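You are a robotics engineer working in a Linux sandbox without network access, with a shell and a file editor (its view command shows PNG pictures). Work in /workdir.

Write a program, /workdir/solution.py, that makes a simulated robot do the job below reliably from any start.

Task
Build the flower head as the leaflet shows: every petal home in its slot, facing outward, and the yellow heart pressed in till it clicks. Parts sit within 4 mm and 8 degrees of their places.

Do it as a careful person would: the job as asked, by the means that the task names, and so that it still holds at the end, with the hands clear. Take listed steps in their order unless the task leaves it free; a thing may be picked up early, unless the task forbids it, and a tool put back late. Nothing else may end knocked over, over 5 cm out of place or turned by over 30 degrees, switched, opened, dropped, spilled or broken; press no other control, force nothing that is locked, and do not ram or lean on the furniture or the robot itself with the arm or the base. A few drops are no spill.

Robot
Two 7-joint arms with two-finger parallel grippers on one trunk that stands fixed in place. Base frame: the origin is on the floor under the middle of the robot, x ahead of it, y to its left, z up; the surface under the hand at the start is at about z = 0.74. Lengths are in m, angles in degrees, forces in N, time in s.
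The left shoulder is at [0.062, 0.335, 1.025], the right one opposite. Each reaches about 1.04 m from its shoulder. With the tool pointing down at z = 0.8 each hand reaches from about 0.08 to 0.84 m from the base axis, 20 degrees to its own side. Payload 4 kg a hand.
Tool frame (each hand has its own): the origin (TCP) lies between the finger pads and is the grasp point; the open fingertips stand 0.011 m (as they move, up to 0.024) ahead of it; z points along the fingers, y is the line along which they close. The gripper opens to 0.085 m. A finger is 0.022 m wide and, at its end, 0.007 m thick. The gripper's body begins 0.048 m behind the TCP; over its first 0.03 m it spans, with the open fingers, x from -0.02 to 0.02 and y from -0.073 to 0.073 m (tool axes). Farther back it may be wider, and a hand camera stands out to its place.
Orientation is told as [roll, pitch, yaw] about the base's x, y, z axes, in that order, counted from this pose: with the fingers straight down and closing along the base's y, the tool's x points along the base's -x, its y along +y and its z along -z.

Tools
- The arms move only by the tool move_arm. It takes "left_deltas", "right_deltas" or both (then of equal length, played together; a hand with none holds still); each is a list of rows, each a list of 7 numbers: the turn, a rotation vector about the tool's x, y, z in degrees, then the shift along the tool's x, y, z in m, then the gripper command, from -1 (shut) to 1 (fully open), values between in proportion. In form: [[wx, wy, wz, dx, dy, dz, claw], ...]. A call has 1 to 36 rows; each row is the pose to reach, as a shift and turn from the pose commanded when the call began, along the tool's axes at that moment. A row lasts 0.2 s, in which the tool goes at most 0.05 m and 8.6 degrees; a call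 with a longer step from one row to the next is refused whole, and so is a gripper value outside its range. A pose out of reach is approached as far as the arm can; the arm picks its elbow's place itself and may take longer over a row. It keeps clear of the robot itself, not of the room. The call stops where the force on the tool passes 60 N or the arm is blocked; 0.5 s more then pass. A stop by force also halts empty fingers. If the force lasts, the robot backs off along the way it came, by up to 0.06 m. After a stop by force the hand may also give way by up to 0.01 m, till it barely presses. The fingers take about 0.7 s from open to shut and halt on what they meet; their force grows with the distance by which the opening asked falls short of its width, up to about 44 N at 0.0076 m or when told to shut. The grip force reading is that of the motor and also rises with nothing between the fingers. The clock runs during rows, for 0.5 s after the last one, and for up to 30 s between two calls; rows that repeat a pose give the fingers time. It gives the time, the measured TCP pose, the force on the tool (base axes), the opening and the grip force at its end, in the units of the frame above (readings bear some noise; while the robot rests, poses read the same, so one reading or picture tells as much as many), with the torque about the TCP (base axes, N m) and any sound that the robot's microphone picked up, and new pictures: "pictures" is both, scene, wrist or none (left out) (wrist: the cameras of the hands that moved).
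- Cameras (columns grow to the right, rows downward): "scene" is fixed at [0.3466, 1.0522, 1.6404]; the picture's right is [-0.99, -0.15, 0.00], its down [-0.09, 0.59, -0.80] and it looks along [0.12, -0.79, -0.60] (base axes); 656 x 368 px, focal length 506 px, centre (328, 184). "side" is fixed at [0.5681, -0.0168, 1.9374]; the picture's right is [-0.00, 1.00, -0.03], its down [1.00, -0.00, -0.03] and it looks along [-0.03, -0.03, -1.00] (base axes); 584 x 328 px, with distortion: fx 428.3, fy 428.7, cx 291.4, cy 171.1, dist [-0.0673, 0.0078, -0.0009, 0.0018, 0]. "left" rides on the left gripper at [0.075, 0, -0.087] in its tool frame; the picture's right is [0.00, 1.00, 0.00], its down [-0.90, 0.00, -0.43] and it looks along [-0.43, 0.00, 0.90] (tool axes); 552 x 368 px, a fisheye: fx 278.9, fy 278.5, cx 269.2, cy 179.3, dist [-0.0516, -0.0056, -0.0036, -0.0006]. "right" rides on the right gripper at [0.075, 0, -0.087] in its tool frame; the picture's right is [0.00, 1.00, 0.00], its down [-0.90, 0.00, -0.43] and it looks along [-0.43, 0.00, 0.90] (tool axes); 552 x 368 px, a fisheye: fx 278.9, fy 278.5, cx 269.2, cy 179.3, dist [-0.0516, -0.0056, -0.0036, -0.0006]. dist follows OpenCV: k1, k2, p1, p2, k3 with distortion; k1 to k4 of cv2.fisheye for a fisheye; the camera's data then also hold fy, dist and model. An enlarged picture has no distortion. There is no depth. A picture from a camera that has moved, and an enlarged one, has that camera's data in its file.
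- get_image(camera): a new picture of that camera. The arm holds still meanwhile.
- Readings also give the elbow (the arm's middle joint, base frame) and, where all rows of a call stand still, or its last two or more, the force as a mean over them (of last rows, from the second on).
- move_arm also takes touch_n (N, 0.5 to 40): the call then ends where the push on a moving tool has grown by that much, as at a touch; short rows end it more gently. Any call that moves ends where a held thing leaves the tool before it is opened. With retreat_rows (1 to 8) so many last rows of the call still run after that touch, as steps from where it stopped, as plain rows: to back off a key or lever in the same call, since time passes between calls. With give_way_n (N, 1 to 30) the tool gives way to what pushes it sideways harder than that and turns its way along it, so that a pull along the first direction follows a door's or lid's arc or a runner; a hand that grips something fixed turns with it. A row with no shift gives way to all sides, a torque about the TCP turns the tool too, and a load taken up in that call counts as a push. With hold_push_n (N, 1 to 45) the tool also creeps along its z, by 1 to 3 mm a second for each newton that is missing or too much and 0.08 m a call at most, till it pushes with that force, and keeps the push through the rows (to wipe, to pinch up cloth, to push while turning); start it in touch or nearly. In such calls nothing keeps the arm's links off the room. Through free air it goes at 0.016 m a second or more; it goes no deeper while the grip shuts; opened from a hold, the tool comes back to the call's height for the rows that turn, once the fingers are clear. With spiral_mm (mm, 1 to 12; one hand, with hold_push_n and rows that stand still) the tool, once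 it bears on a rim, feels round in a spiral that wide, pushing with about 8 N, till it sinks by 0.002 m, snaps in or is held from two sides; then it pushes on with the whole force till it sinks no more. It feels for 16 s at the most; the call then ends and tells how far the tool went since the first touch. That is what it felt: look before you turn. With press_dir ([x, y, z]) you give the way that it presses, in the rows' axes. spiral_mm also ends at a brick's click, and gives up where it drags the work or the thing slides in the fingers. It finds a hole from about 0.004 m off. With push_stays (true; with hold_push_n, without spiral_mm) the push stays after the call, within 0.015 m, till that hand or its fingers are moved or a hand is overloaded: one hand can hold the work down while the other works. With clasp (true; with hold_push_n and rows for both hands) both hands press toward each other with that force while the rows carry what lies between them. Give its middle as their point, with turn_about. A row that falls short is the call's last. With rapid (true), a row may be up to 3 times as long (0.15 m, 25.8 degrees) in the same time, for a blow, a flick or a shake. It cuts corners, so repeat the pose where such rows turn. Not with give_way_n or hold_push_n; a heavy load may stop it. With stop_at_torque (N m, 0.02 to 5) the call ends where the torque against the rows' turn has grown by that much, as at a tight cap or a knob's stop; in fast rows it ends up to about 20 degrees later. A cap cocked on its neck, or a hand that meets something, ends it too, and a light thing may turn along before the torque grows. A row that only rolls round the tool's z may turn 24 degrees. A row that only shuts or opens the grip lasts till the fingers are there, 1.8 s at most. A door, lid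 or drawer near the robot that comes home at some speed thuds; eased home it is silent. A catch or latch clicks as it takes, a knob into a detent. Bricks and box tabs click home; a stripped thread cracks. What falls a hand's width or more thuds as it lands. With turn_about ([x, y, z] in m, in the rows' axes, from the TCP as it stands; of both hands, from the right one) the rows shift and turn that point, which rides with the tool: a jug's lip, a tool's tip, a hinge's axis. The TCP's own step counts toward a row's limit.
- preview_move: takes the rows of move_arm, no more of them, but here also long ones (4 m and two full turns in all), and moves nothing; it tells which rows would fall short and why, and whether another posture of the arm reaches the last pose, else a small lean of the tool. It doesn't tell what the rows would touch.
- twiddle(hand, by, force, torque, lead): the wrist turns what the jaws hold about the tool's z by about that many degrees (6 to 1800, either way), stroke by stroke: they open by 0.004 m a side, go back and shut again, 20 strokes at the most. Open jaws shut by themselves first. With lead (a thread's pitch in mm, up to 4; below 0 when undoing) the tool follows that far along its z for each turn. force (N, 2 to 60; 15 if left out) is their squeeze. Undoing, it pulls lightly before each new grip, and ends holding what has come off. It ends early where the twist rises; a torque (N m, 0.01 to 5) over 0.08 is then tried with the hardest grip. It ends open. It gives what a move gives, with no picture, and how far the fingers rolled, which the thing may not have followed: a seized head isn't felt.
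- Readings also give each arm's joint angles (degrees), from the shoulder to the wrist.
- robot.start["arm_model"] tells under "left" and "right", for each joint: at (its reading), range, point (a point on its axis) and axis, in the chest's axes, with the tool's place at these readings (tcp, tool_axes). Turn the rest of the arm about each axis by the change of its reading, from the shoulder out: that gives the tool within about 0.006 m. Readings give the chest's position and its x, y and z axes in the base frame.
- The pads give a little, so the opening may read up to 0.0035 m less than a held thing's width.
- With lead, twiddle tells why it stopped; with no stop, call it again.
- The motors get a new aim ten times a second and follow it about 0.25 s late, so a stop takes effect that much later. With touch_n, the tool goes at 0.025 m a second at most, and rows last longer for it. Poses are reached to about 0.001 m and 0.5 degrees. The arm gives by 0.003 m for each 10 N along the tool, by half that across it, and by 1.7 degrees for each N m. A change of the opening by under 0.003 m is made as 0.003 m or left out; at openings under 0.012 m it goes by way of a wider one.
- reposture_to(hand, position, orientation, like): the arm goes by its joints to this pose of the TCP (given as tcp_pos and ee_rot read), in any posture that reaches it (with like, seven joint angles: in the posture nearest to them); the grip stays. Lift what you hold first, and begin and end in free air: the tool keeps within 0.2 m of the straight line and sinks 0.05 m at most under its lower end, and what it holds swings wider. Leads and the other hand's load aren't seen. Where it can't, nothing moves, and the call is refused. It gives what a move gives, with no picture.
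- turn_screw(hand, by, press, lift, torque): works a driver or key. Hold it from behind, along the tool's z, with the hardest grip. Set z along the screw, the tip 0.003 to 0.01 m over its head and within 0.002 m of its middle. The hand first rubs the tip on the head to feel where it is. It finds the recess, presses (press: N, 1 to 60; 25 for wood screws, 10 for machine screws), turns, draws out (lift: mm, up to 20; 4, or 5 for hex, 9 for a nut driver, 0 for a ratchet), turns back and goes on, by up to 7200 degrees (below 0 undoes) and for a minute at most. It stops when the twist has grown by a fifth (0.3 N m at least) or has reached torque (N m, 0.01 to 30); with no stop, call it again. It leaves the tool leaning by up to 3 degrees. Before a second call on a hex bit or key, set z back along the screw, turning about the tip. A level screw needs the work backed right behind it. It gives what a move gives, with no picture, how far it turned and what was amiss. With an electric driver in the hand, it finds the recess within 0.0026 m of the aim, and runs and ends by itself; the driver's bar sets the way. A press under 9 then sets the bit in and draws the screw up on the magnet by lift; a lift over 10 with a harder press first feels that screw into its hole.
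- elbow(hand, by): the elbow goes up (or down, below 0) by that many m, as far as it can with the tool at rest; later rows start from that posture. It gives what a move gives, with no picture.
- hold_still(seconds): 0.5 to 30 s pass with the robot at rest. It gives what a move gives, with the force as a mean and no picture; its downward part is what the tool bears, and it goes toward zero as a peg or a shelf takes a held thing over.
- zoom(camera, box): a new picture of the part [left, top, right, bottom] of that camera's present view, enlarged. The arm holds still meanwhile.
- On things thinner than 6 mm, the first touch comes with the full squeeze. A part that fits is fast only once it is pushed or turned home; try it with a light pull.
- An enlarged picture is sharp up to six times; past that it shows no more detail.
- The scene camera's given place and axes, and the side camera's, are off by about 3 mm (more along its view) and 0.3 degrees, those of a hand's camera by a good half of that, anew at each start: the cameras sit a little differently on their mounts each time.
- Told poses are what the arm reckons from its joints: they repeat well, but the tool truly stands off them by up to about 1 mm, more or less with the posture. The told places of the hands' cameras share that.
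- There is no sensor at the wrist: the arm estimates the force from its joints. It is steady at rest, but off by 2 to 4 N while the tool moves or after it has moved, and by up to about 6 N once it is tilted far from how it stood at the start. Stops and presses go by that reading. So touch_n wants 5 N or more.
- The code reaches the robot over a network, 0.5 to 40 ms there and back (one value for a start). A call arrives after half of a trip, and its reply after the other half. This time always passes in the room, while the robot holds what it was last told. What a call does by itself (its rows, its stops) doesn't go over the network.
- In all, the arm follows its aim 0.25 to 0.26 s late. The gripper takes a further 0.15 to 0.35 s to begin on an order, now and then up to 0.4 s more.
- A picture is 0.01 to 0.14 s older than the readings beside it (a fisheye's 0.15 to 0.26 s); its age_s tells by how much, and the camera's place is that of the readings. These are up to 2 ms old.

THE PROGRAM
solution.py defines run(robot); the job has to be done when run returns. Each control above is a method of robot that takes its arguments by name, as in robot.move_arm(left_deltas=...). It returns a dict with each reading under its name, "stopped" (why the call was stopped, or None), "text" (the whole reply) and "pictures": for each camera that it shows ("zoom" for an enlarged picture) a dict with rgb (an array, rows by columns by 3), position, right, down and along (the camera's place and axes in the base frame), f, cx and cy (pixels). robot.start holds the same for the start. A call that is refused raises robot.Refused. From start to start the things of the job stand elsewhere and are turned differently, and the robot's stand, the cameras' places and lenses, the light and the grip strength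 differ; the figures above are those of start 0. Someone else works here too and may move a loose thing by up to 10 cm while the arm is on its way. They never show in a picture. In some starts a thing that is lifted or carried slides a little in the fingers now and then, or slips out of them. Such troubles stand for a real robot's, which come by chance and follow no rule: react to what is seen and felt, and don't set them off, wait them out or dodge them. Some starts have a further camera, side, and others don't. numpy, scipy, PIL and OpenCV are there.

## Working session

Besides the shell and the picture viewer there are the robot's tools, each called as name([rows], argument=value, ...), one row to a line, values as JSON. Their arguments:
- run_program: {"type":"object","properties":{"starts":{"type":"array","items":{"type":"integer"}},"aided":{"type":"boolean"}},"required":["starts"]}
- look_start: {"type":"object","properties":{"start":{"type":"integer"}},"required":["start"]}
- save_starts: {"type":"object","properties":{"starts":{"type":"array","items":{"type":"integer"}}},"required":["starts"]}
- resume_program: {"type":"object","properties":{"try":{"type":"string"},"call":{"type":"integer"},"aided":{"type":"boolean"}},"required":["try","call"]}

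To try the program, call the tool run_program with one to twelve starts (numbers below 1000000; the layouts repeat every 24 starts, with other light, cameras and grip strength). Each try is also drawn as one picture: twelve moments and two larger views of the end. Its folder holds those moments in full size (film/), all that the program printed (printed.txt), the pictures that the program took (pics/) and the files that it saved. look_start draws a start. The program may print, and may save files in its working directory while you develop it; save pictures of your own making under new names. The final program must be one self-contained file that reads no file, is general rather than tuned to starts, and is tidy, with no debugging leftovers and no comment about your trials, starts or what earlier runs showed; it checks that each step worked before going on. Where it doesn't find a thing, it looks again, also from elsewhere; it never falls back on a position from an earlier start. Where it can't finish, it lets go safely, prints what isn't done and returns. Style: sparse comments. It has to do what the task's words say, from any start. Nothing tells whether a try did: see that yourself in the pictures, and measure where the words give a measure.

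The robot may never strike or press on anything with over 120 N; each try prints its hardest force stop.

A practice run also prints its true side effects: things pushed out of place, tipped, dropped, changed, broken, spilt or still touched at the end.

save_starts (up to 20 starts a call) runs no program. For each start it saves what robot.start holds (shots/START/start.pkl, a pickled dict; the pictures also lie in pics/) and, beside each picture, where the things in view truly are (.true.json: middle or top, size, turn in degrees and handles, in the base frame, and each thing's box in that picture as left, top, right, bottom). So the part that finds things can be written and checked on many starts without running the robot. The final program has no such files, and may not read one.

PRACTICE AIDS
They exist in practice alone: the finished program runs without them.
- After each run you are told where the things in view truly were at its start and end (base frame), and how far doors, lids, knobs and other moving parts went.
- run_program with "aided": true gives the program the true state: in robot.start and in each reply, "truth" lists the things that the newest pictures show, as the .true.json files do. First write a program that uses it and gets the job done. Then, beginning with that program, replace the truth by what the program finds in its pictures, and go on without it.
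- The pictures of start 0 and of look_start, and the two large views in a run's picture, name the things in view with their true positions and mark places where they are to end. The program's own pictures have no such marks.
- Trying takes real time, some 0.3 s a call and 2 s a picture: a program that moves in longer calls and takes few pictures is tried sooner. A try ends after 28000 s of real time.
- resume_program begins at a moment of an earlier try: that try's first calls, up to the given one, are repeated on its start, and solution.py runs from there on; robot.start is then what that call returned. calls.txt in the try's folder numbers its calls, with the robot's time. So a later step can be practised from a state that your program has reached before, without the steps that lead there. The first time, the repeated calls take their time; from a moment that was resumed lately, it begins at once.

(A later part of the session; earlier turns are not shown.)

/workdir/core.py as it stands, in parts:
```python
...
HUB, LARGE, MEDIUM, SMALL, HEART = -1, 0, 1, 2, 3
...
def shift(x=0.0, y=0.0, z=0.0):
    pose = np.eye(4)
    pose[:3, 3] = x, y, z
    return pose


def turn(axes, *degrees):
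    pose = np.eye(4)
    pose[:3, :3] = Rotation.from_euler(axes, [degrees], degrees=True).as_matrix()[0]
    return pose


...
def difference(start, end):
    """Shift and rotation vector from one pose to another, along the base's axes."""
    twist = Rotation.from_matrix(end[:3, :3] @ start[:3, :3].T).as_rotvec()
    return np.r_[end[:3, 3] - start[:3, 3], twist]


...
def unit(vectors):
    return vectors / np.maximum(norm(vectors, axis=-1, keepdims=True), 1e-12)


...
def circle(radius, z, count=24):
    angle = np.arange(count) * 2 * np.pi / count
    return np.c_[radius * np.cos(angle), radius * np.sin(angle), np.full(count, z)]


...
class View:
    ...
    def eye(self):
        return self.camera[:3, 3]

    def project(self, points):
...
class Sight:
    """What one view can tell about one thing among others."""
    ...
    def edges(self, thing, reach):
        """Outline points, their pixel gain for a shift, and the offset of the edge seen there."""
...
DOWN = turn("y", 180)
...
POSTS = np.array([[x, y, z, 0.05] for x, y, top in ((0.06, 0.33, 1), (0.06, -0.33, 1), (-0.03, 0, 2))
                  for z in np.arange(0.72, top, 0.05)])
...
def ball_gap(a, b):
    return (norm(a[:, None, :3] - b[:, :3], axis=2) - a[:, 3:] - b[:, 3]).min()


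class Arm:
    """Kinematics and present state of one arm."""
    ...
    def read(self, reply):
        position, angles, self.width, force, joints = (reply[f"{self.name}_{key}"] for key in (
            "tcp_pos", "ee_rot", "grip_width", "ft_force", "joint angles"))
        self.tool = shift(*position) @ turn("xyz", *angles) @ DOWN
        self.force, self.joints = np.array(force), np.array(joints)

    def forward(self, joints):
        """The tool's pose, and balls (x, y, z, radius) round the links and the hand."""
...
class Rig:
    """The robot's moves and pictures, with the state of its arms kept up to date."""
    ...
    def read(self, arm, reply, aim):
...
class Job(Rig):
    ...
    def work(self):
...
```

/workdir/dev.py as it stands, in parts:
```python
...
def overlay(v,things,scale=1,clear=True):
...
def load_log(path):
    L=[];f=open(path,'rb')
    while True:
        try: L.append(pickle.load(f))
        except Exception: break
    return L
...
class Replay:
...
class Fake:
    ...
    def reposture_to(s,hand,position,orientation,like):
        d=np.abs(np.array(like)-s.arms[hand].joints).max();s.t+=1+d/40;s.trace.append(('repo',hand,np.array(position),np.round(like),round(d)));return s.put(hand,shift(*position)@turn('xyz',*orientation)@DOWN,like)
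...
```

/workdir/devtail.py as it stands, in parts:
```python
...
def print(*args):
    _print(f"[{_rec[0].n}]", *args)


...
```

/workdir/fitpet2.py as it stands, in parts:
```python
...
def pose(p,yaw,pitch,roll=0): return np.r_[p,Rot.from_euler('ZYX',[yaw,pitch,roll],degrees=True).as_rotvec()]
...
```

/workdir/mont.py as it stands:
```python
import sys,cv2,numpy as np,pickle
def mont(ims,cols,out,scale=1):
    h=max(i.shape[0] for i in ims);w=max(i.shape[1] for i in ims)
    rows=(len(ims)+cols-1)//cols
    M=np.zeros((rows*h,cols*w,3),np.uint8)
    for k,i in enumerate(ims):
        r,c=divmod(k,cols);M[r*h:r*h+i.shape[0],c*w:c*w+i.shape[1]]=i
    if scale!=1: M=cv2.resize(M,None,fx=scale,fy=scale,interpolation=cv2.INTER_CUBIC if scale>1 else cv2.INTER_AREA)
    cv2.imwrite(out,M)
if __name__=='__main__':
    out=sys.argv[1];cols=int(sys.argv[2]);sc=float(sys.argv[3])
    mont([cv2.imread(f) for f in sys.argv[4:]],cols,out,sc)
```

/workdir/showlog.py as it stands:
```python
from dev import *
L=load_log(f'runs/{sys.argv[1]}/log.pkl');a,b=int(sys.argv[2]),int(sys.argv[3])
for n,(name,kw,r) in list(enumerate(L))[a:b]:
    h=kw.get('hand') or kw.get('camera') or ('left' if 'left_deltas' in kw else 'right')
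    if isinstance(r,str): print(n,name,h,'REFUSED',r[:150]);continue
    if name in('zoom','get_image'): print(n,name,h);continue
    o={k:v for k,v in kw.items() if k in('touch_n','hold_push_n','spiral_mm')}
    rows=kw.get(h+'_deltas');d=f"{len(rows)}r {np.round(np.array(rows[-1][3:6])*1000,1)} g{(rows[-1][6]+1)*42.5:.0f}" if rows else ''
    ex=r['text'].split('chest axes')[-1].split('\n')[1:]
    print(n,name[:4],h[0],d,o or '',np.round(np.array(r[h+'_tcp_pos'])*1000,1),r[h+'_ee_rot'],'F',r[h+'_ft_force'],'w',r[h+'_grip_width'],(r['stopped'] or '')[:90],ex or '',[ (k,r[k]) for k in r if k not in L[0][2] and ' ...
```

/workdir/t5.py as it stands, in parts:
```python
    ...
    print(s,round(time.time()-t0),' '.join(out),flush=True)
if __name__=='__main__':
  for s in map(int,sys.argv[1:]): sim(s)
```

```bash
cd /workdir; sed -e 's/d in row.*//' runs/011_start0/printed.txt | grep -v "near\|home" | head -120 | cut -c1-110; python3 showlog.py 011_start0 0 2000 | grep REFUSED | cut -d' ' -f2- | sort | uniq -c; python3 showlog.py 011_start0 1000 1085 | grep -v "get_im" | cut -c1-150 | sed -n '1,10p;38,70p'
```

```text
[60] PICK left heart False head 75 0 4 [ 0.  0. -3.] 2.5 False
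[88] laid [ 0.9  3.2  0.5 -1.4 -0.3  0.2]
[88] PICK left large petal False block -10 0 35 [7.5 0.  1.5] 2.4 True
[105] hover True (0.3, 0.4) 1.0 80 [ 1.6 -0.3  1.  -0.2  0.  -0. ]
[114] hover True (0.3, 0.4) 0.99 81 [-0.6  0.4  0.3 -0.   0.3  0.1]
[121] hover True (0.3, 0.4) 1.0 79 [ 0.2 -0.1 -0.   0.1  0.1  0. ]
[125] in [0.3 0.2 4.3] [-0.5  0.6  0.1]
[126] press [ 0.3  0.3 -0.3] [0.2 1.1 1.9] 
[130]     0.9 [-0.2  0.1  0.1  0.   2.7  0.1]
[130] PICK left large petal True block -10 0 11 [6.  0.  1.5] 2.4 True
[145] hover True (0.3, 0.4) 1.0 68 [ 0.4 -0.2  1.5  0.4  1.  -0.1]
[152] hover True (0.3, 0.4) 1.0 72 [ 0.  -0.2  0.1 -0.  -0.2  0.1]
[159] hover True (0.3, 0.4) 1.0 71 [-0.2 -0.2 -0.1 -0.  -0.1  0. ]
[163] in [0.5 0.6 5.8] [-0.8  3.2  0.9]
[164] press [ 0.7  0.7 -0.1] [-1.   1.8  1.4] 
[168]     0.86 [ 0.4  0.1 -0.5  0.   2.1  0.2]
[168] PICK left large petal True block -10 0 11 [7.5 0.  1.5] 1.8 True
[183] hover True (0.3, 0.4) 1.0 43 [0.5 0.5 2.1 0.6 0.8 0.2]
[190] hover True (0.3, 0.4) 0.83 87 [-0.4 -0.7 -0.4 -0.4 -0.3 -0.3]
[197] hover True (0.3, 0.4) 1.0 42 [ 0.9  0.4  0.7 -0.   0.8  0. ]
[201] in [-0.2 -0.3  4.8] [-1.2  1.6  1.3]
[202] press [-0.4 -0.4  0.5] [-1.2  1.8  1.7] 
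[206]     0.94 [ 0.  -0.3  0.   0.3  2.7  0.3]
[206] PICK left large petal True block -10 0 12 [7.5 0.  1.5] 2.5 True
[221] hover True (0.3, 0.4) 0.85 84 [-0.1 -0.2  1.5  0.6 -0.1 -0.4]
[228] hover True (0.3, 0.4) 0.91 87 [-0.4  0.1  0.2 -0.   0.1  0. ]
[235] hover True (0.3, 0.4) 0.86 87 [ 0.1 -0.2 -0.  -0.1  0.  -0. ]
[239] in [-0.3 -0.   5.2] [-0.5  0.4  0.5]
[240] press [-0.1 -0.3 -0.1] [-1.6  0.7  0.5] 
[244]     0.95 [ 0.1 -0.1 -0.   0.3  2.5  0.4]
[244] PICK left large petal True block 0 0 1 [ 7.5  0.  -1.5] 2.4 True
[261] hover True (0.3, 0.4) 0.9 102 [-0.7  0.9  1.8  0.7  0.1 -0.1]
[268] hover True (0.3, 0.4) 0.9 101 [-0.3  0.3  0.1  0.  -0.1  0. ]
[275] hover True (0.3, 0.4) 0.9 103 [ 0.1  0.   0.  -0.   0.  -0. ]
[279] in [0.4 0.4 4.5] [-1.4  4.3  1.7]
[280] press [ 0.4  0.1 -0.3] [-0.8  3.8  1.1] 
[284]     0.93 [ 0.  -0.9  0.   0.1  2.5 -0.2]
[284] PICK left large petal True block 10 0 8 [ 3.  0. -3.] 2.7 True
[299] hover True (0.3, 0.4) 0.99 71 [-0.8 -0.4  1.9  0.5 -0.2 -0.9]
[303] in [ 0.1 -0.4  4.2] [1.2 1.3 0.4]
[304] press [ 0.1 -0.4  0.4] [0.3 1.6 1.6] 
[308]     0.96 [ 0.3 -0.2  0.1  0.3  2.6  0.3]
[308] PICK left large petal True block 20 0 18 [-3.   0.  -1.5] 2.9 True
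[352] Setback: no way for the left hand.
[382] Setback: no way for the left hand.
[412] Setback: no way for the left hand.
[442] Setback: no way for the left hand.
[472] Setback: no way for the left hand.
[489] laid [ 0.  -1.1 -1.1  0.1 -0.2  0.2]
[527] PICK right large petal False block -10 0 41 [7.5 0.  1.5] 2.2 True
[544] hover True (0.3, 0.4) 0.99 70 [ 0.5 -0.2  0.6  0.5  1.1  0.1]
[551] hover True (0.3, 0.4) 1.0 74 [ 0.1  0.1  0.1  0.1 -0.1  0.1]
[558] hover True (0.3, 0.4) 1.0 73 [ 0.3 -0.  -0.  -0.   0.   0.1]
[562] in [ 0.3 -0.7  5.3] [-1.2 -1.8  3. ]
[563] press [-0.  -0.6  0. ] [-2.2 -0.6  0.7] 
[567]     0.95 [ 0.2 -0.   0.1  0.3  2.4  0.2]
[567] PICK right medium petal True block -10 0 12 [7.5 0.  1.5] 2.1 True
[582] hover True (0.3, 0.4) 0.82 49 [-3.4  1.5  2.  -0.6  1.1 -0.2]
[586] in [ 0.9 -0.5 17.4] [-0.4  2.1 -0.7]
[586] press [ 0.9 -0.5 17.4] [-0.4  2.1 -0.7] 
[593] hover True (0.3, 0.4) 0.89 54 [ 4.3 -0.5 -1.2  0.1  0.4 -0. ]
[600] hover True (0.3, 0.4) 0.84 58 [-0.1 -0.1 -0.1  0.1  0.1  0.1]
[604] in [ 0.3 -0.3  6.3] [ 2.5 -0.5  2.9]
[605] press [ 0.4 -0.2  0. ] [ 1.3 -0.4  1.2] 
[609]     0.96 [ 0.1 -0.3 -0.3  0.4  1.9  0.4]
[609] PICK right medium petal True block -10 0 12 [7.5 0.  1.5] 2.1 True
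[624] hover True (0.3, 0.4) 1.0 32 [-0.3  0.2  0.5  0.   0.4  0. ]
[631] hover True (0.3, 0.4) 0.97 39 [-0.6 -0.  -3.   0.4  2.  -0.2]
[638] hover True (0.3, 0.4) 1.0 34 [ 0.5  0.1 -0.7  0.1 -0.6 -0. ]
[642] in [-0.4  0.2  5.4] [-3.3  0.8  1.1]
[643] press [ 0.1  0.1 -0.8] [-3.9  0.3  1.9] 
[647]     0.94 [-0.3 -0.2  0.4  0.3  2.4  0.3]
[647] PICK right medium petal True block -10 0 13 [7.5 0.  1.5] 2.1 True
[664] hover True (0.3, 0.4) 0.98 45 [-0.5  0.1  1.6 -0.7  1.2 -0.2]
[671] hover True (0.3, 0.4) 0.98 44 [-0.  -0.3  0.1 -0.3 -0.2 -0.1]
[678] hover True (0.3, 0.4) 0.82 51 [-4.2  1.6  1.8 -0.6  0.1  0.2]
[682] in [ 1.1 -0.1 18.2] [-1.5 -0.1  1.2]
[683] spiral [-4.4  2.6  2.2] [-2.2  0.6  0.6] stoppe
[684] press [-4.3  2.7  2.2] [-2.5 -0.8  1.8] 
[688]     0.98 [ 0.1  0.2 -0.2 -0.   1.8 -0. ]
[688] PICK right medium petal True block -10 0 12 [7.5 0.  1.5] 2.1 True
[703] hover True (0.3, 0.4) 0.97 71 [ 0.3  0.2  0.9 -1.   0.1  0.1]
[710] hover True (0.3, 0.4) 1.0 41 [ 0.6 -0.1 -0.2  0.1  0.4  0. ]
[717] hover True (0.3, 0.4) 0.97 73 [-0.8  0.1 -0.1  0.1 -0.4 -0.1]
[721] in [ 0.5 -0.6  5.1] [-4.  -1.5  1.7]
[722] press [ 0.7 -0.3 -0.4] [-2.8 -0.8  1.7] 
[726]     0.92 [-0.  -0.4 -0.  -0.   2.3  0.1]
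[726] PICK right medium petal True block -10 0 12 [7.5 0.  1.5] 2.1 True
[741] hover True (0.3, 0.4) 0.96 48 [-0.2  0.   0.4 -0.4 -0.1  0.5]
[748] hover True (0.3, 0.4) 0.78 36 [-0.5  0.2 -2.2  0.2  0.1 -0. ]
[755] hover True (0.3, 0.4) 0.92 40 [ 0.4 -0.2  0.1  0.5  1.8 -0.2]
[759] in [0.  0.2 4.8] [-3.4 -0.6  1.1]
[760] press [ 0.5  0.3 -0.2] [-2.7 -0.6  1.4] 
[764]     0.82 [-0.7 -0.1  1.1  0.   3.5  0. ]
[764] PICK right medium petal True block 0 0 2 [7.5 0.  0. ] 2.9 True
[779] hover True (0.3, 0.4) 0.92 88 [ 0.4  0.1 -6.7 -0.6  2.6  0. ]
[786] hover True (0.3, 0.4) 0.9 86 [-0.3  0.1  0.2  0.5  0.6  0.2]
[793] hover True (0.3, 0.4) 0.9 86 [ 0.2 -0.   0.2  0.   0.1  0. ]
[797] in [0.4 0.  5.8] [0.2 0.  1.7]
[798] press [ 0.7  0.1 -1.1] [-0.5  0.6  1.5] 
[802]     0.9 [-0.3  0.3  0.4  0.1  2.5  0.1]
[802] PICK right small petal True block 0 0 3 [7.5 0.  4.5] 0.9 True
[819] hover True (0.3, 0.4) 1.0 40 [ 0.2  0.3 -6.1  0.4  1.7 -0.1]
[826] hover True (0.3, 0.4) 0.92 38 [ 0.1 -0.3 -0.1  0.4  1.8 -0.1]
[833] hover True (0.3, 0.4) 0.88 32 [ 0.8  0.1 -0.2 -0.  -0.5  0. ]
[837] in [0.3 0.1 4.6] [-3.4 -0.7  0.4]
[838] press [ 0.1  0.2 -0.4] [-1.  -0.6  2. ] 
[842]     0.94 [-0.6 -0.1  0.2  0.2  3.   0.5]
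[842] PICK left small petal False block 10 8 56 [6. 0. 3.] 5.1 True
[861] hover True (0.3, 0.4) 0.61 18 [-1.7  0.3  1.2  0.1 -6.6 -0.1]
[870] hover True (0.3, 0.4) 0.92 63 [ 2.2  0.8 -0.8  0.8  6.1  0.5]
[877] hover True (0.3, 0.4) 0.44 80 [ 0.3 -1.2 -1.9 -0.4 -0.9  0.6]
[881] in [ 0.8 -0.3  6. ] [ 3.3 -0.2  3.6]
[882] press [ 0.6 -0.1  0.6] [1.1 0.4 3.1] 
[886]     1.0 [-0.9  1.3  0.8 -0.1  3.   1.5]
[886] PICK right small petal False block 20 4 48 [6. 0. 0.] 5.8 True
[905] hover True (0.3, 0.4) 0.85 59 [ 1.8 -0.2 -0.1 -1.5 -0.4 -0. ]
[912] hover True (0.3, 0.4) 0.89 63 [-0.1 -0.6  0.1 -0.   0.  -0. ]
[919] hover True (0.3, 0.4) 0.92 60 [-0.3  0.6  0.2  0.1  0.1  0.1]
[923] in [ 0.1 -0.   5.1] [-2.   0.2  0.8]
     69 reposture_to left REFUSED it found no way there; nothing moved
     10 reposture_to right REFUSED it found no way there; nothing moved
1000 repo r   [ 448.  -255.4  930.7] [0.2, -6.5, -0.6] F [-1.0, 0.5, -0.5] w 0.0851   
1001 move r 3r [ 4.8 -0.3 41.7] g85  [ 447.6 -255.6  887.7] [0.2, -6.5, -0.7] F [-1.5, -0.6, 2.2] w 0.0851   
1002 move r 3r [ 4.3 -0.3 37.3] g85  [ 447.4 -255.2  850.2] [0.2, -6.5, -0.7] F [-3.1, 0.4, 0.6] w 0.0851   
1003 zoom right
1004 move r 1r [-0. -0.  0.] g76  [ 447.4 -255.2  850.2] [0.2, -6.5, -0.7] F [-3.2, 0.2, 0.6] w 0.0762   
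1005 move r 2r [-0.2 -0.6 15. ] g76  [ 449.5 -256.3  835.2] [0.3, -7.0, -0.1] F [-2.5, 0.2, 2.1] w 0.0762   
1006 move r 9r [ 0.  0. 40.] g76 {'touch_n': 9} [ 454.7 -255.9  795.9] [0.3, -7.0, -0.2] F [-1.4, 1.4, 0.0] w 0.0762   
1007 move r 1r [-0.  0.  0.] g0  [ 454.3 -256.   795.6] [0.6, -7.2, 0.0] F [-3.2, 0.6, -0.1] w 0.0229 stopped in row 1 (right hand): the held thing le
1008 move r 1r [ 0. -0.  0.] g76  [ 454.3 -256.1  795.7] [0.6, -7.2, 0.0] F [-3.3, 0.5, 0.2] w 0.0759   
1009 move r 4r [ -5.5   1.1 -92.4] g76  [ 448.5 -256.1  888.1] [0.4, -6.8, -0.5] F [-2.4, 1.1, -1.1] w 0.0759   
1047 move r 2r [ 0. -0.  0.] g85  [ 368.  -457.9 1060.6] [0.2, 29.9, -169.7] F [-2.4, 0.5, 2.1] w 0.0847   
1049 repo r   [ 368.2 -257.5 1060.1] [0.3, 31.9, -169.4] F [-1.1, -0.1, 1.1] w 0.0847   
1050 move r 2r [-0. -0. -0.] g85  [ 368.3 -257.6 1060. ] [0.3, 31.9, -169.4] F [-1.1, -0.2, 1.1] w 0.0847   
1052 repo r   [ 465.8 -265.8  930.1] [-20.4, 48.5, -49.9] F [-2.4, 0.4, -1.5] w 0.0847   
1053 move r 3r [-30.9   9.4  25.7] g85  [ 466.4 -266.2  888.6] [-20.2, 48.4, -49.7] F [-2.4, 1.2, -0.2] w 0.0847   
1054 move r 4r [-54.1  16.4  44.9] g85  [ 466.3 -266.1  816.3] [-20.2, 48.4, -49.7] F [-1.3, 0.3, -0.3] w 0.0847   
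1055 zoom right
1056 move r 1r [ 0. -0.  0.] g29  [ 466.3 -266.1  816.5] [-20.1, 48.4, -49.7] F [-1.3, 0.3, -0.5] w 0.0285   
1057 move r 2r [ 0.3  0.7 14.6] g29  [ 456.3 -260.7  808.2] [-20.1, 48.4, -49.7] F [-0.5, -0.2, -0.5] w 0.0285   
1058 move r 8r [ 0. -0. 40.] g29 {'touch_n': 9} [ 426.9 -248.2  782.2] [-20.2, 48.5, -49.7] F [-2.6, 0.7, 1.0] w 0.0285   
1059 move r 1r [ 0. -0.  0.] g0  [ 428.2 -247.6  783.5] [-20.1, 48.4, -49.6] F [-0.9, 0.3, 1.6] w 0.0133   
1060 move r 2r [ 6.  -1.8 -5. ] g0  [ 427.9 -247.8  790.3] [-20.2, 48.4, -49.7] F [-2.1, 1.4, -1.8] w 0.0133   
1061 move r 6r [ 73.5 -22.6 -61.4] g0  [ 427.8 -248.2  889.5] [-20.1, 48.4, -49.7] F [-0.3, -0.2, -0.4] w 0.0133   
1062 move r 2r [ 30.7  -9.4 -25.7] g0  [ 427.3 -248.3  930.8] [-20.2, 48.4, -49.7] F [-1.6, -0.2, 0.5] w 0.0133   
1063 repo r   [ 399.6 -269.9  960. ] [-20.1, 48.4, -49.7] F [-1.8, -0.1, -0.8] w 0.0129   
1064 reposture_to right REFUSED it found no way there; nothing moved
1065 repo r   [ 399.8 -269.6  959.8] [-20.2, 48.5, -49.7] F [-1.9, 0.2, -0.9] w 0.0129   
1066 reposture_to right REFUSED it found no way there; nothing moved
1067 repo r   [ 399.8 -269.6  959.8] [-20.2, 48.4, -49.7] F [-1.9, 0.1, -1.0] w 0.0129   
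1068 reposture_to right REFUSED it found no way there; nothing moved
1069 repo r   [ 399.8 -269.6  959.8] [-20.2, 48.4, -49.7] F [-1.9, 0.1, -1.0] w 0.0129   
1070 reposture_to right REFUSED it found no way there; nothing moved
1071 repo r   [ 399.8 -269.6  959.8] [-20.2, 48.4, -49.7] F [-1.9, 0.0, -1.0] w 0.0129   
1072 reposture_to right REFUSED it found no way there; nothing moved
1073 repo r   [ 399.8 -269.6  959.8] [-20.2, 48.4, -49.7] F [-1.8, 0.1, -0.9] w 0.0129   
1074 reposture_to right REFUSED it found no way there; nothing moved
1075 repo r   [ 399.8 -269.6  959.8] [-20.2, 48.4, -49.7] F [-2.0, 0.0, -1.0] w 0.0129   
1076 reposture_to right REFUSED it found no way there; nothing moved
1077 repo r   [ 399.8 -269.6  959.8] [-20.2, 48.4, -49.7] F [-1.9, 0.0, -1.0] w 0.0129   
1078 reposture_to right REFUSED it found no way there; nothing moved
1079 repo r   [ 399.8 -269.6  959.8] [-20.2, 48.4, -49.7] F [-1.9, 0.1, -1.0] w 0.0129   
1080 reposture_to right REFUSED it found no way there; nothing moved
1081 repo r   [ 399.8 -269.6  959.8] [-20.2, 48.4, -49.7] F [-1.8, 0.1, -0.9] w 0.0129   
```

View /workdir/runs/011_start0/film.png

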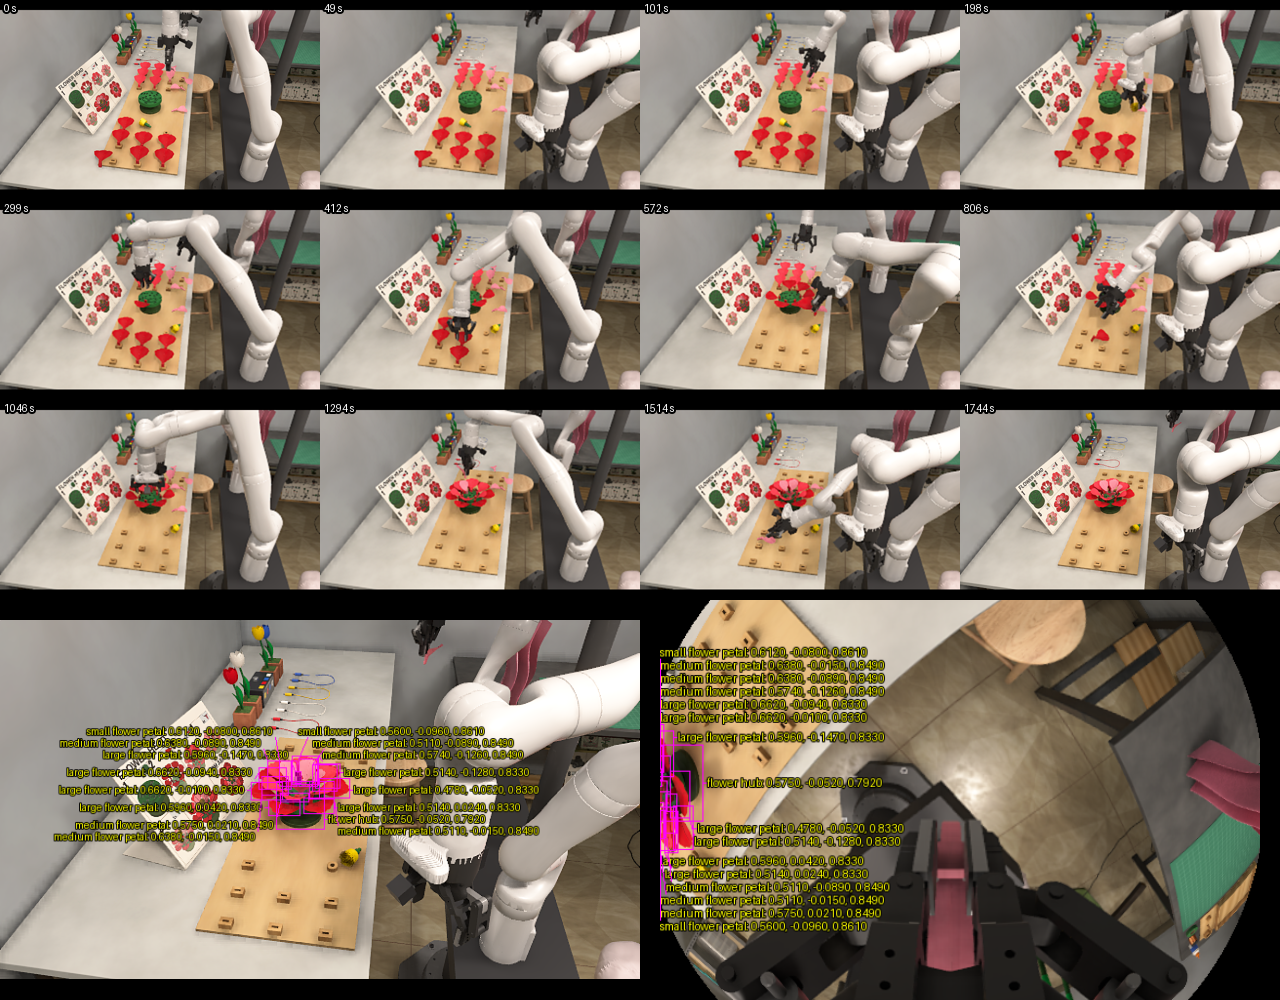

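```bash
cd /workdir && cat > diag.py <<'EOF'
"""diag.py run a-b,c-d [cols] : replays, prints every fit between these calls and draws them"""
from dev import *
def restore(J,R,run,a):
    S=[s for s in load_log(f'runs/{run}/states.pkl') if s[0]<=a]
    n,d=S[-1];d=pickle.loads(d);J.__dict__.update(d);R.n=n
    for arm in J.arms: arm.lens={**arm.lens,'rgb':np.zeros((368,552,3),np.uint8)}
def start(run,a,b=None):
    R=Replay(run,stop=b);J=Job(R);restore(J,R,run,a);return R,J
if __name__=='__main__':
    run=sys.argv[1];cols=int(sys.argv[3]) if len(sys.argv)>3 else 3
    ims=[];fit0=core.fit;view0=Rig.view
    def view(self,arm,pic):
        v=view0(self,arm,pic);v.n=R.n;return v
    Rig.view=view
    def fit1(thing,views,others,*args,**kw):
        before=thing.pose.copy();m=fit0(thing,views,others,*args,**kw)
        if R.n>=a and len(views)<=int(os.environ.get('MAXV',3)) and all(getattr(v,'n',0)>=a for v in views):
            print(R.n,'kind',thing.kind,'views',[v.n for v in views],'sup %.2f n %d'%(m.support,m.count),'delta',(difference(np.eye(4),inv(before)@thing.pose)*np.repeat([1000,57.3],3)).round(1),'sd',(np.sqrt(np.diag(m.spread))*np.repeat([1000,57.3],3)).round(1))
            for v in views:
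                im=overlay(v,[thing]) if not os.environ.get('RAW') else overlay(v,[]);S=Sight(v,thing,others);p,g,o=S.edges(thing,0.001)
                for u,e in zip(v.project(p),o): cv2.circle(im,tuple(map(int,u)),1,(0,255,0) if abs(e)<1.3*(.45+.25e-3*S.scale) else (0,255,255),-1)
                cv2.putText(im,str(v.n),(4,20),0,.7,(255,255,255),2)
                if thing.kind!=HUB or os.environ.get('HUB'): ims.append(im)
        return m
    core.fit=fit1
    for span in sys.argv[2].split(','):
        a,b=map(int,span.split('-'));R,J=start(run,a,b+1)
        try: J.work()
        except (Diverged,Stuck) as e: print('end',e)
    if ims: mont(ims[:int(os.environ.get('N',9))],cols,'v/a.png',float(os.environ.get('SC',1)))
EOF
N=8 SC=0.8 python3 diag.py 011_start0 579-582,675-678,857-861,874-877 4 | cut -c1-170
cat > t15.py <<'EOF'
from dev import *
for run in sys.argv[1:]:
    L=load_log(f'runs/{run}/log.pkl');last=L[0][2];seen=set()
    for n,(name,kw,r) in enumerate(L):
        if name=='reposture_to':
            a=Arm(kw['hand'],L[0][2]);a.read(last);like=np.array(kw['like'])
            P=np.array([a.forward(q)[0][:3,3] for q in np.linspace(a.joints,like,30)]);u=unit(P[-1]-P[0]);d=P-P[0];t=np.clip(d@u,0,norm(d[-1]));dev=norm(d-np.outer(t,u),axis=1).max();sink=min(P[0,2],P[-1,2])-P[:,2].min()
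            key=(tuple(np.round(a.joints/10)),tuple(np.round(like/10)))
            if (isinstance(r,str) or dev>0.15 or sink>0.04) and key not in seen:
                seen.add(key);print(n,'REF' if isinstance(r,str) else 'ok %.0fs'%(r['time_s']-last['time_s']),kw['hand'][0],a.joints.round().astype(int),like.round().astype(int),'dev %.2f sink %.3f'%(dev,sink),'' if isinstance(r,str) else round(np.abs(r[kw['hand']+'_joint angles']-like).max()))
        if isinstance(r,dict) and 'left_tcp_pos' in r: last=r
EOF
python3 t15.py 011_start0
```

```text
581 kind -1 views [581] sup 1.00 n 222 delta [-0.   0.1  0.   0.   0.   0. ] sd [0.7 0.7 0.3 0.1 0.1 0.2]
582 kind -1 views [582] sup 0.92 n 273 delta [ 0.8 -0.  -1.  -0.  -0.   0.1] sd [0.2 0.7 0.5 0.  0.  0.2]
582 kind 1 views [581, 582] sup 0.82 n 49 delta [-3.4  1.5  2.  -0.6  1.1 -0.2] sd [0.5 0.7 0.6 0.9 0.5 0.7]
hover True (0.3, 0.4) 0.82 49 [-3.4  1.5  2.  -0.6  1.1 -0.2]
end end
677 kind -1 views [677] sup 1.00 n 182 delta [-0.1  0.2 -0.   0.   0.  -0. ] sd [0.7 0.7 0.3 0.1 0.1 0.2]
678 kind -1 views [678] sup 0.99 n 212 delta [ 0.5 -0.1 -0.8 -0.  -0.   0. ] sd [0.2 0.7 0.5 0.  0.  0.2]
678 kind 1 views [677, 678] sup 0.82 n 51 delta [-4.2  1.6  1.8 -0.6  0.1  0.2] sd [0.5 0.6 0.6 0.9 0.5 0.9]
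hover True (0.3, 0.4) 0.82 51 [-4.2  1.6  1.8 -0.6  0.1  0.2]
end end
858 kind -1 views [858] sup 1.00 n 84 delta [ 0.9 -0.2 -0.1  0.  -0.   0. ] sd [0.7 0.7 0.3 0.1 0.1 0.4]
861 kind -1 views [861] sup 1.00 n 81 delta [-0.9 -0.2  0.6 -0.  -0.   0. ] sd [0.2 1.1 1.  0.  0.  0.2]
861 kind 2 views [858, 861] sup 0.61 n 18 delta [-1.7  0.3  1.2  0.1 -6.6 -0.1] sd [1.9 1.9 1.2 5.9 8.2 1. ]
hover True (0.3, 0.4) 0.61 18 [-1.7  0.3  1.2  0.1 -6.6 -0.1]
end end
876 kind -1 views [876] sup 1.00 n 84 delta [-0.3 -0.4 -0.  -0.   0.  -0.1] sd [0.7 0.7 0.3 0.1 0.1 0.4]
877 kind -1 views [877] sup 1.00 n 114 delta [-0.2  0.1  0.4 -0.   0.  -0. ] sd [0.7 0.7 0.9 0.  0.  0.2]
877 kind 2 views [876, 877] sup 0.44 n 80 delta [ 0.3 -1.2 -1.9 -0.4 -0.9  0.6] sd [0.5 0.4 0.5 0.3 0.4 0.7]
hover True (0.3, 0.4) 0.44 80 [ 0.3 -1.2 -1.9 -0.4 -0.9  0.6]
end end
15 ok 4s l [-82  20 -82 105  25  45  -9] [-46 -19 -22 126 -26  47  37] dev 0.04 sink 0.040 1
50 ok 6s r [  37   32  -12   78   27   68 -128] [ 46 -18  75 102  17  83 -14] dev 0.15 sink 0.000 4
320 REF l [  8  45   9  51 -24  85 -90] [ 25  43 -28  58  28  65 155] dev 0.02 sink 0.021 
322 REF l [  8  45   9  40 -24  95 -94] [ 24  44 -37  48  33  76 155] dev 0.03 sink 0.024 
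324 REF l [  6  48   8  21 -26 109 -99] [ 26  45 -42  34  38  88 158] dev 0.02 sink 0.023 
327 REF l [101 -35  62 120  40  62 152] [ 25  43 -28  58  28  65 155] dev 0.18 sink 0.000 
331 REF l [101 -36  55 111  37  74 153] [ 24  44 -37  48  33  76 155] dev 0.19 sink 0.000 
335 REF l [101 -34  51 100  34  83 156] [ 26  45 -42  34  38  88 158] dev 0.20 sink 0.000 
338 REF l [101 -34  51 100  34  83 156] [ 24  46 -28  65  30  56 151] dev 0.17 sink 0.000 
339 REF l [101 -34  51 100  34  83 156] [ 25  43 -28  58  28  65 155] dev 0.17 sink 0.000 
340 REF l [101 -34  51 100  34  83 156] [ 24  44 -37  48  33  76 155] dev 0.18 sink 0.000 
843 ok 19s r [ 28  42  -3  61   6  77 113] [ 46 -18  75 102  17  83 -14] dev 0.15 sink 0.000 4
897 ok 5s l [  33   50    2   47  -11   82 -102] [ 46 -18  75 102  17  83 -14] dev 0.18 sink 0.000 4
960 ok 4s r [ 45 -22  72 103  21  85 -17] [ 64  58   8  57  51  50 -90] dev 0.29 sink 0.000 3
1025 ok 4s l [-84  19 -90 108  34  48 -30] [-30 -22 -17 127 -10  44   7] dev 0.05 sink 0.045 0
1064 REF r [-18  49 -28  77  -5 104 131] [  70   17   78  119  -29   53 -120] dev 0.06 sink 0.046 
```

View /workdir/v/a.png

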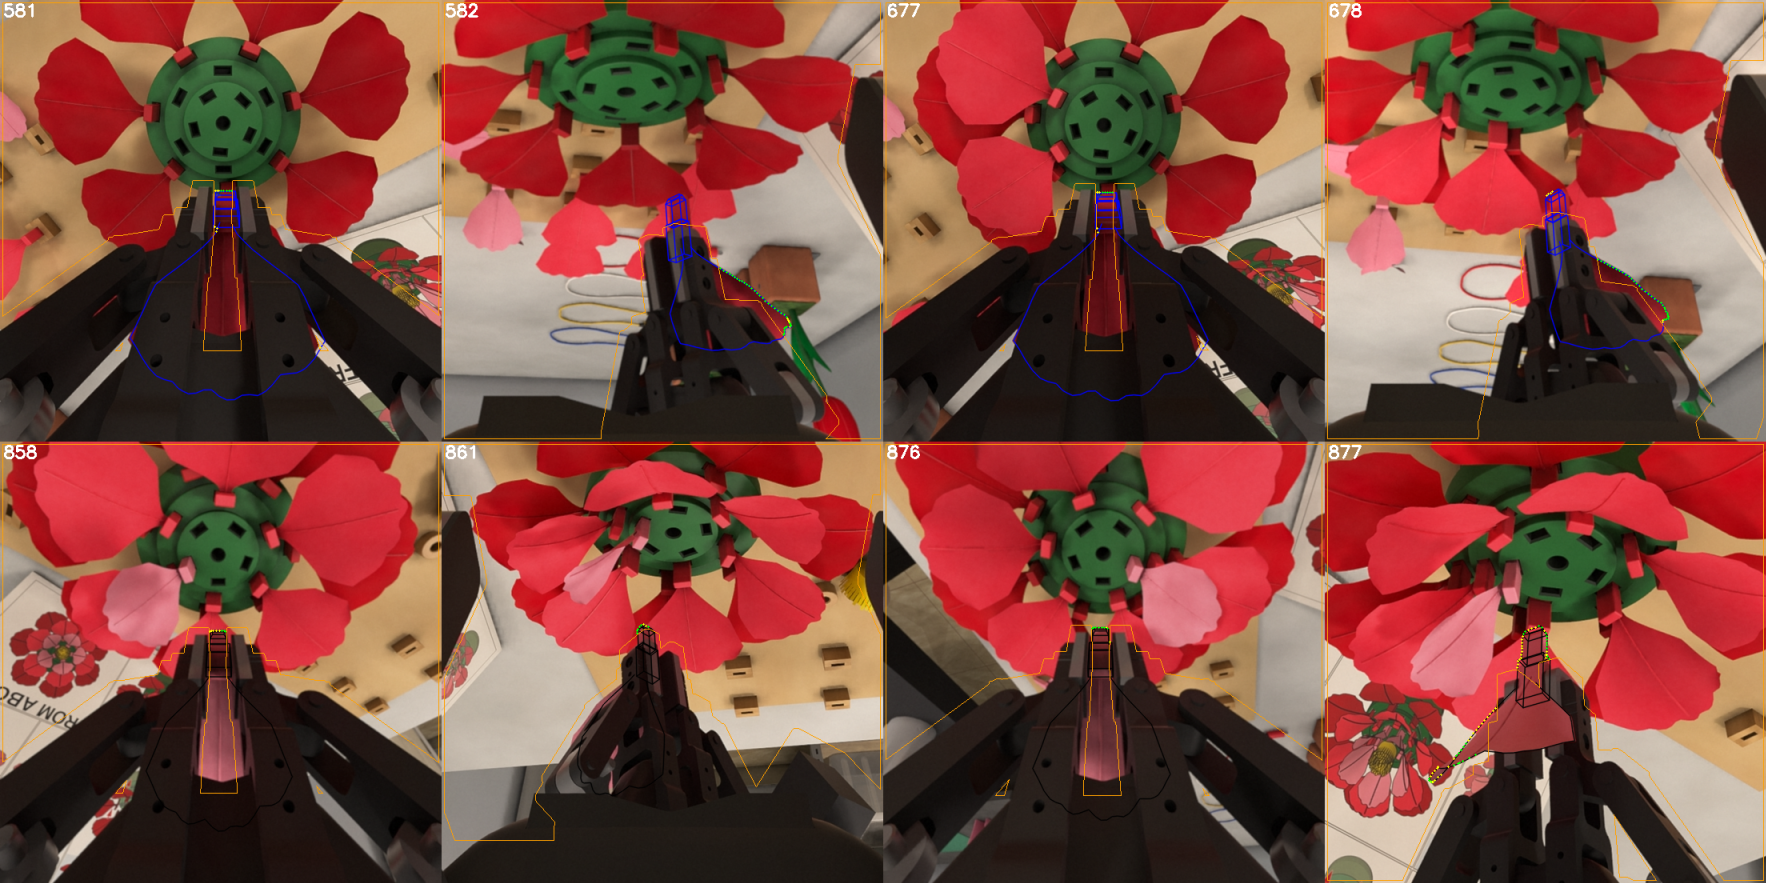

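```bash
cd /workdir && cat > t16.py <<'EOF'
from dev import *
for run in sys.argv[1:]:
    L=load_log(f'runs/{run}/log.pkl');last=L[0][2];seen=set();rows=[]
    for n,(name,kw,r) in enumerate(L):
        if name=='reposture_to':
            h=kw['hand'];a=Arm(h,L[0][2]);a.read(last);b=Arm('left' if h=='right' else 'right',L[0][2]);b.read(last);like=np.array(kw['like'])
            Q=np.linspace(a.joints,like,30);B=[a.forward(q)[1] for q in Q];P=np.array([a.forward(q)[0][:3,3] for q in Q]);sink=min(P[0,2],P[-1,2])-P[:,2].min()
            other=b.forward(b.joints)[1]
            g=[ball_gap(x,other) for x in B];gp=[ball_gap(x,POSTS) for x in B];gs=[ball_gap(x[-6:-2],x[:5]) for x in B]
            key=(h,tuple(np.round(a.joints/10)),tuple(np.round(like/10)))
            if key not in seen:
                seen.add(key);rows.append((isinstance(r,str),n,h[0],min(g),g[-1],min(gp),min(gs),sink,np.abs(like-a.joints).max(),np.abs(like).round().astype(int)))
        if isinstance(r,dict) and 'left_tcp_pos' in r: last=r
    f=lambda r:print('REF' if r[0] else 'ok ',r[1],r[2],'partner %.3f end %.3f posts %.3f self %.3f sink %.3f dq %.0f'%r[3:9],r[9])
    for r in [r for r in rows if r[0]][:12]: f(r)
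    for k in (3,5):
        for r in sorted([r for r in rows if not r[0]],key=lambda r:r[k])[:4]: f(r)
    for r in sorted([r for r in rows if not r[0]],key=lambda r:-r[8])[:3]: f(r)
    for r in sorted([r for r in rows if not r[0]],key=lambda r:-r[9][6])[:3]: f(r)
EOF
python3 t16.py 011_start0; python3 t16.py 009_start{0,1,2,3,4,5,6,7,8,9,10,11} | grep REF
```

```text
REF 320 l partner 0.112 end 0.112 posts 0.115 self 0.237 sink 0.021 dq 244 [ 25  43  28  58  28  65 155]
REF 322 l partner 0.118 end 0.118 posts 0.115 self 0.211 sink 0.024 dq 249 [ 24  44  37  48  33  76 155]
REF 324 l partner 0.136 end 0.136 posts 0.113 self 0.173 sink 0.023 dq 257 [ 26  45  42  34  38  88 158]
REF 327 l partner 0.109 end 0.112 posts 0.116 self 0.161 sink 0.000 dq 90 [ 25  43  28  58  28  65 155]
REF 331 l partner 0.113 end 0.117 posts 0.115 self 0.156 sink 0.000 dq 91 [ 24  44  37  48  33  76 155]
REF 335 l partner 0.131 end 0.135 posts 0.115 self 0.158 sink 0.000 dq 93 [ 26  45  42  34  38  88 158]
REF 338 l partner 0.410 end 0.472 posts 0.114 self 0.158 sink 0.000 dq 80 [ 24  46  28  65  30  56 151]
REF 339 l partner 0.422 end 0.468 posts 0.116 self 0.158 sink 0.000 dq 79 [ 25  43  28  58  28  65 155]
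REF 340 l partner 0.410 end 0.469 posts 0.115 self 0.158 sink 0.000 dq 88 [ 24  44  37  48  33  76 155]
REF 1064 r partner 0.518 end 0.527 posts 0.113 self 0.170 sink 0.046 dq 251 [ 70  17  78 119  29  53 120]
ok  738 r partner 0.056 end 0.056 posts 0.112 self 0.200 sink 0.005 dq 223 [ 36  50   0  39   8  97 125]
ok  745 r partner 0.057 end 0.057 posts 0.111 self 0.222 sink 0.000 dq 2 [ 36  51   0  47   8  88 127]
ok  765 r partner 0.059 end 0.444 posts 0.112 self 0.225 sink 0.000 dq 228 [  4  49   9  52   9  80 102]
ok  707 r partner 0.059 end 0.059 posts 0.111 self 0.221 sink 0.000 dq 52 [ 35  51   0  47   7  89 126]
ok  845 l partner 0.132 end 0.132 posts 0.035 self 0.235 sink 0.000 dq 71 [ 81  45   0  89  53  79 129]
ok  856 l partner 0.120 end 0.437 posts 0.035 self 0.227 sink 0.023 dq 227 [ 40  49   0  41  10  88 104]
ok  259 r partner 0.123 end 0.147 posts 0.086 self 0.162 sink 0.013 dq 83 [11 25 29 89 35 74 72]
ok  591 l partner 0.109 end 0.130 posts 0.092 self 0.212 sink 0.012 dq 79 [ 94  20  85 108  35  60 131]
ok  776 r partner 0.095 end 0.095 posts 0.109 self 0.197 sink 0.014 dq 260 [ 46  54  58  45  44  97 160]
ok  803 r partner 0.103 end 0.340 posts 0.112 self 0.233 sink 0.000 dq 257 [ 10  24  15  99  11  58 100]
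ok  887 r partner 0.089 end 0.407 posts 0.103 self 0.167 sink 0.024 dq 257 [ 53  63  31  48   6 109 136]
ok  776 r partner 0.095 end 0.095 posts 0.109 self 0.197 sink 0.014 dq 260 [ 46  54  58  45  44  97 160]
ok  329 l partner 0.465 end 0.465 posts 0.120 self 0.162 sink 0.000 dq 6 [ 98  31  56 110  33  71 158]
ok  783 r partner 0.105 end 0.106 posts 0.110 self 0.228 sink 0.000 dq 3 [ 48  52  52  57  40  84 157]
REF 50 r partner 0.272 end 0.633 posts 0.117 self 0.168 sink 0.000 dq 126 [ 46  18  75 102  17  83  14]
```

```bash
cd /workdir && grep -n "" runs/011_start0/calls.txt | sed -n '316,324p'; python3 showlog.py 011_start0 314 322 | cut -c1-140; python3 - <<'EOF'
from dev import *
L=load_log('runs/011_start0/log.pkl');print(L[320][1]);print(L[0][2]['arm_model']['left'])
EOF
```

```text
316:316 549.5 s move_arm
317:317 551.0 s move_arm
318:318 552.5 s move_arm
319:319 553.7 s move_arm
320:320 554.7 s move_arm
321:321 555.7 s move_arm
322:322 560.4 s reposture_to
323:323 572.1 s reposture_to
324:324 572.9 s move_arm
314 move l 2r [-1.1 -1.6 14.4] g29  [666.9 197.4 837.5] [0.0, -17.9, -90.0] F [1.1, 1.5, 0.8] w 0.0289   
315 move l 9r [-0. -0. 40.] g29 {'touch_n': 9} [666.5 185.3 798.1] [-0.1, -17.8, -90.0] F [0.6, 2.3, 0.8] w 0.0289   
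316 move l 1r [-0.  0.  0.] g0  [666.7 185.4 799.6] [-0.1, -17.9, -90.0] F [0.1, 2.1, 0.6] w 0.0133   
317 move l 4r [ -6.7   0.  -21. ] g0  [667.  185.5 821.1] [-0.1, -17.8, -90.0] F [1.0, 2.2, 0.5] w 0.0133   
318 move l 5r [-20.4   0.1 -64.2] g0  [666.3 185.1 888. ] [-0.1, -17.8, -90.0] F [1.2, 2.8, 0.1] w 0.0133   
319 move l 3r [ -33.7    0.1 -106.1] g0  [667.2 186.5 999.9] [0.0, -17.7, -90.0] F [1.1, 1.2, -1.0] w 0.0133   
320 reposture_to left REFUSED it found no way there; nothing moved
321 move l 2r [-18.2   0.1 -57.2] g0  [ 667.8  186.  1060. ] [-0.1, -17.8, -89.9] F [0.6, 1.8, -2.3] w 0.0129   
{'hand': 'left', 'position': [0.6213652635051713, -0.07297406953245056, 1.0], 'orientation': [-0.0026363623408182453, -19.852000505576527, -25.967612453933494], 'like': [24.954272182466752, 43.3745583713071, -28.38278416664008, 57.95739605880206, 27.64322414777064, 64.58284785358285, 154.64141573408335]}
{'at': [21.86, 24.26, -20.38, 66.33, 8.23, 90.78, 139.54], 'range': [[-175.0, 175.0], [-126.0, 126.0], [-175.0, 175.0], [2.0, 145.0], [-175.0, 175.0], [-117.0, 117.0], [-175.0, 175.0]], 'point': [[0.06, 0.33, -0.1284], [0.062, 0.335, 0.0], [0.1446, 0.3087, 0.1918], [0.2207, 0.2718, 0.3845], [0.3752, 0.1317, 0.3882], [0.4557, 0.0629, 0.3896], [0.4555, 0.0628, 0.2221]], 'axis': [[0.0, 0.0, -1.0], [0.3723, 0.9281, 0.0], [0.3813, -0.1529, 0.9117], [0.6436, 0.7518, -0.143], [0.7608, -0.6488, 0.0133], [0.6489, 0.7609, 0.0], [-0.0003, 0.0003, -1.0]], 'slides': [False, False, False, False, False, False, False], 'tcp': [0.4555, 0.0628, 0.0801], 'tool_axes': [[-1.0, 0.0, 0.0003], [0.0, 1.0, 0.0003], [-0.0003, 0.0003, -1.0]]}
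```

```bash
cd /workdir && cat core.py > solution.py && cat >> solution.py <<'EOF'


def run(robot):
    pos, ori = [0.6213652635051713, -0.07297406953245056, 1.0], [0, -19.852, -25.968]
    like = [24.95, 43.37, -28.38, 57.96, 27.64, 64.58, 154.64]
    def rep(tag, p, o, l=None):
        try:
            kw = {"like": l} if l else {}
            r = robot.reposture_to(hand="left", position=list(p), orientation=list(o), **kw)
            print(tag, "ok", r["left_joint angles"], r["time_s"], r["left_tcp_pos"])
            return r
        except robot.Refused as e:
            print(tag, "refused", e)
    r = robot.start
    T = shift(*r["left_tcp_pos"]) @ turn("xyz", *r["left_ee_rot"]) @ DOWN
    G = shift(*pos) @ turn("xyz", *ori) @ DOWN
    d = difference(np.eye(4), inv(T) @ G)
    print(robot.preview_move(left_deltas=[[*np.degrees(d[3:]).tolist(), *d[:3].tolist(), -1]])["text"])
    rep("like", pos, ori, like)
    for yaw, q7 in ((90, 40), (30, 100), (0, 130), (-10, 140), (-20, 150), (-25.968, 154.6), (-35, 163)):
        rep(f"yaw {yaw}", pos, [0, -19.852, yaw], like[:6] + [q7])
    rep("nolike", pos, ori)
EOF
```

```text
(no output)
```

resume_program(try="011_start0", call=319)

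```text
start 0: the program ran to its end; ended at 559 s after 10 calls; force stops 0; side effects: head large is still touched; picture: runs/012_start0/film.png
truly, at the start (base frame, m): flower hub middle [0.575, -0.05, 0.792], turned -90.0 degrees; large flower petal middle [0.441, 0.33, 0.774], turned -90.0 degrees; large flower petal middle [0.554, 0.33, 0.774], turned -90.0 degrees; large flower petal middle [0.723, 0.351, 0.749], turned -87.0 degrees; large flower petal middle [0.441, 0.236, 0.774], turned -90.0 degrees; large flower petal middle [0.554, 0.236, 0.774], turned -90.0 degrees; large flower petal middle [0.667, 0.236, 0.774], turned -90.0 degrees; large flower petal middle [0.668, 0.142, 0.774], turned -90.0 degrees; medium flower petal middle [0.58, -0.261, 0.783], turned -90.0 degrees; medium flower petal middle [0.58, -0.35, 0.783], turned -90.0 degrees; medium flower petal middle [0.58, -0.439, 0.783], turned -90.0 degrees; medium flower petal middle [0.68, -0.261, 0.783], turned -90.0 degrees; medium flower petal middle [0.68, -0.35, 0.783], turned -90.0 degrees; medium flower petal middle [0.68, -0.439, 0.783], turned -90.0 degrees; small flower petal middle [0.404, -0.045, 0.749], turned -163.0 degrees; small flower petal middle [0.493, -0.343, 0.79], turned -90.0 degrees
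truly, at the end (base frame, m): flower hub middle [0.575, -0.051, 0.792], turned -90.0 degrees; large flower petal middle [0.478, -0.051, 0.833], turned 180.0 degrees; large flower petal middle [0.663, -0.009, 0.833], turned 25.0 degrees; large flower petal middle [0.597, 0.044, 0.833], turned 77.0 degrees; large flower petal middle [0.515, 0.025, 0.833], turned 128.0 degrees; large flower petal middle [0.514, -0.127, 0.833], turned -129.0 degrees; large flower petal middle [0.596, -0.146, 0.833], turned -77.0 degrees; large flower petal middle [0.66, -0.092, 0.972], turned -26.0 degrees; medium flower petal middle [0.58, -0.261, 0.783], turned -90.0 degrees; medium flower petal middle [0.58, -0.35, 0.783], turned -90.0 degrees; medium flower petal middle [0.58, -0.439, 0.783], turned -90.0 degrees; medium flower petal middle [0.68, -0.261, 0.783], turned -90.0 degrees; medium flower petal middle [0.68, -0.35, 0.783], turned -90.0 degrees; medium flower petal middle [0.68, -0.439, 0.783], turned -90.0 degrees; small flower petal middle [0.404, -0.045, 0.749], turned -163.0 degrees; small flower petal middle [0.493, -0.343, 0.79], turned -90.0 degrees
every row is in reach
like refused it found no way there; nothing moved
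yaw 90 refused it found no way there; nothing moved
yaw 30 refused it found no way there; nothing moved
yaw 0 refused it found no way there; nothing moved
yaw -10 refused it found no way there; nothing moved
yaw -20 refused it found no way there; nothing moved
yaw -25.968 refused it found no way there; nothing moved
yaw -35 refused it found no way there; nothing moved
nolike ok [60.9, 49.1, 58.7, 59.2, -44.8, 70.7, -166.8] 558.5 [0.6215, -0.0729, 0.9995]
```

```bash
cd /workdir && cat core.py > solution.py && cat >> solution.py <<'EOF'


def run(robot):
    like = np.array([24.95, 43.37, -28.38, 57.96, 27.64, 64.58, 154.64])
    r = robot.start
    arm = Arm("left", {**r, "pictures": {"left": None}})
    def rep(tag, q, use=True):
        T = arm.forward(q)[0]
        o = Rotation.from_matrix((T @ DOWN)[:3, :3]).as_euler("xyz", degrees=True)
        try:
            r = robot.reposture_to(hand="left", position=T[:3, 3].tolist(), orientation=o.tolist(), **({"like": q.tolist()} if use else {}))
            print(tag, q.round().tolist(), "ok", r["left_joint angles"], r["time_s"], r["left_tcp_pos"])
            return r
        except robot.Refused as e:
            print(tag, q.round().tolist(), "refused")
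    q0 = arm.joints.copy()
    print(q0, r["right_joint angles"], r["right_tcp_pos"])
    for s in np.linspace(0, 1, 9)[1:]:
        rep(s, q0 + s * (like - q0))
    rep("back", q0)
    rep("half", (q0 + like) / 2)
    rep("whole", like)
    rep("back", q0)
    rep("whole", like)
EOF
```

```text
(no output)
```

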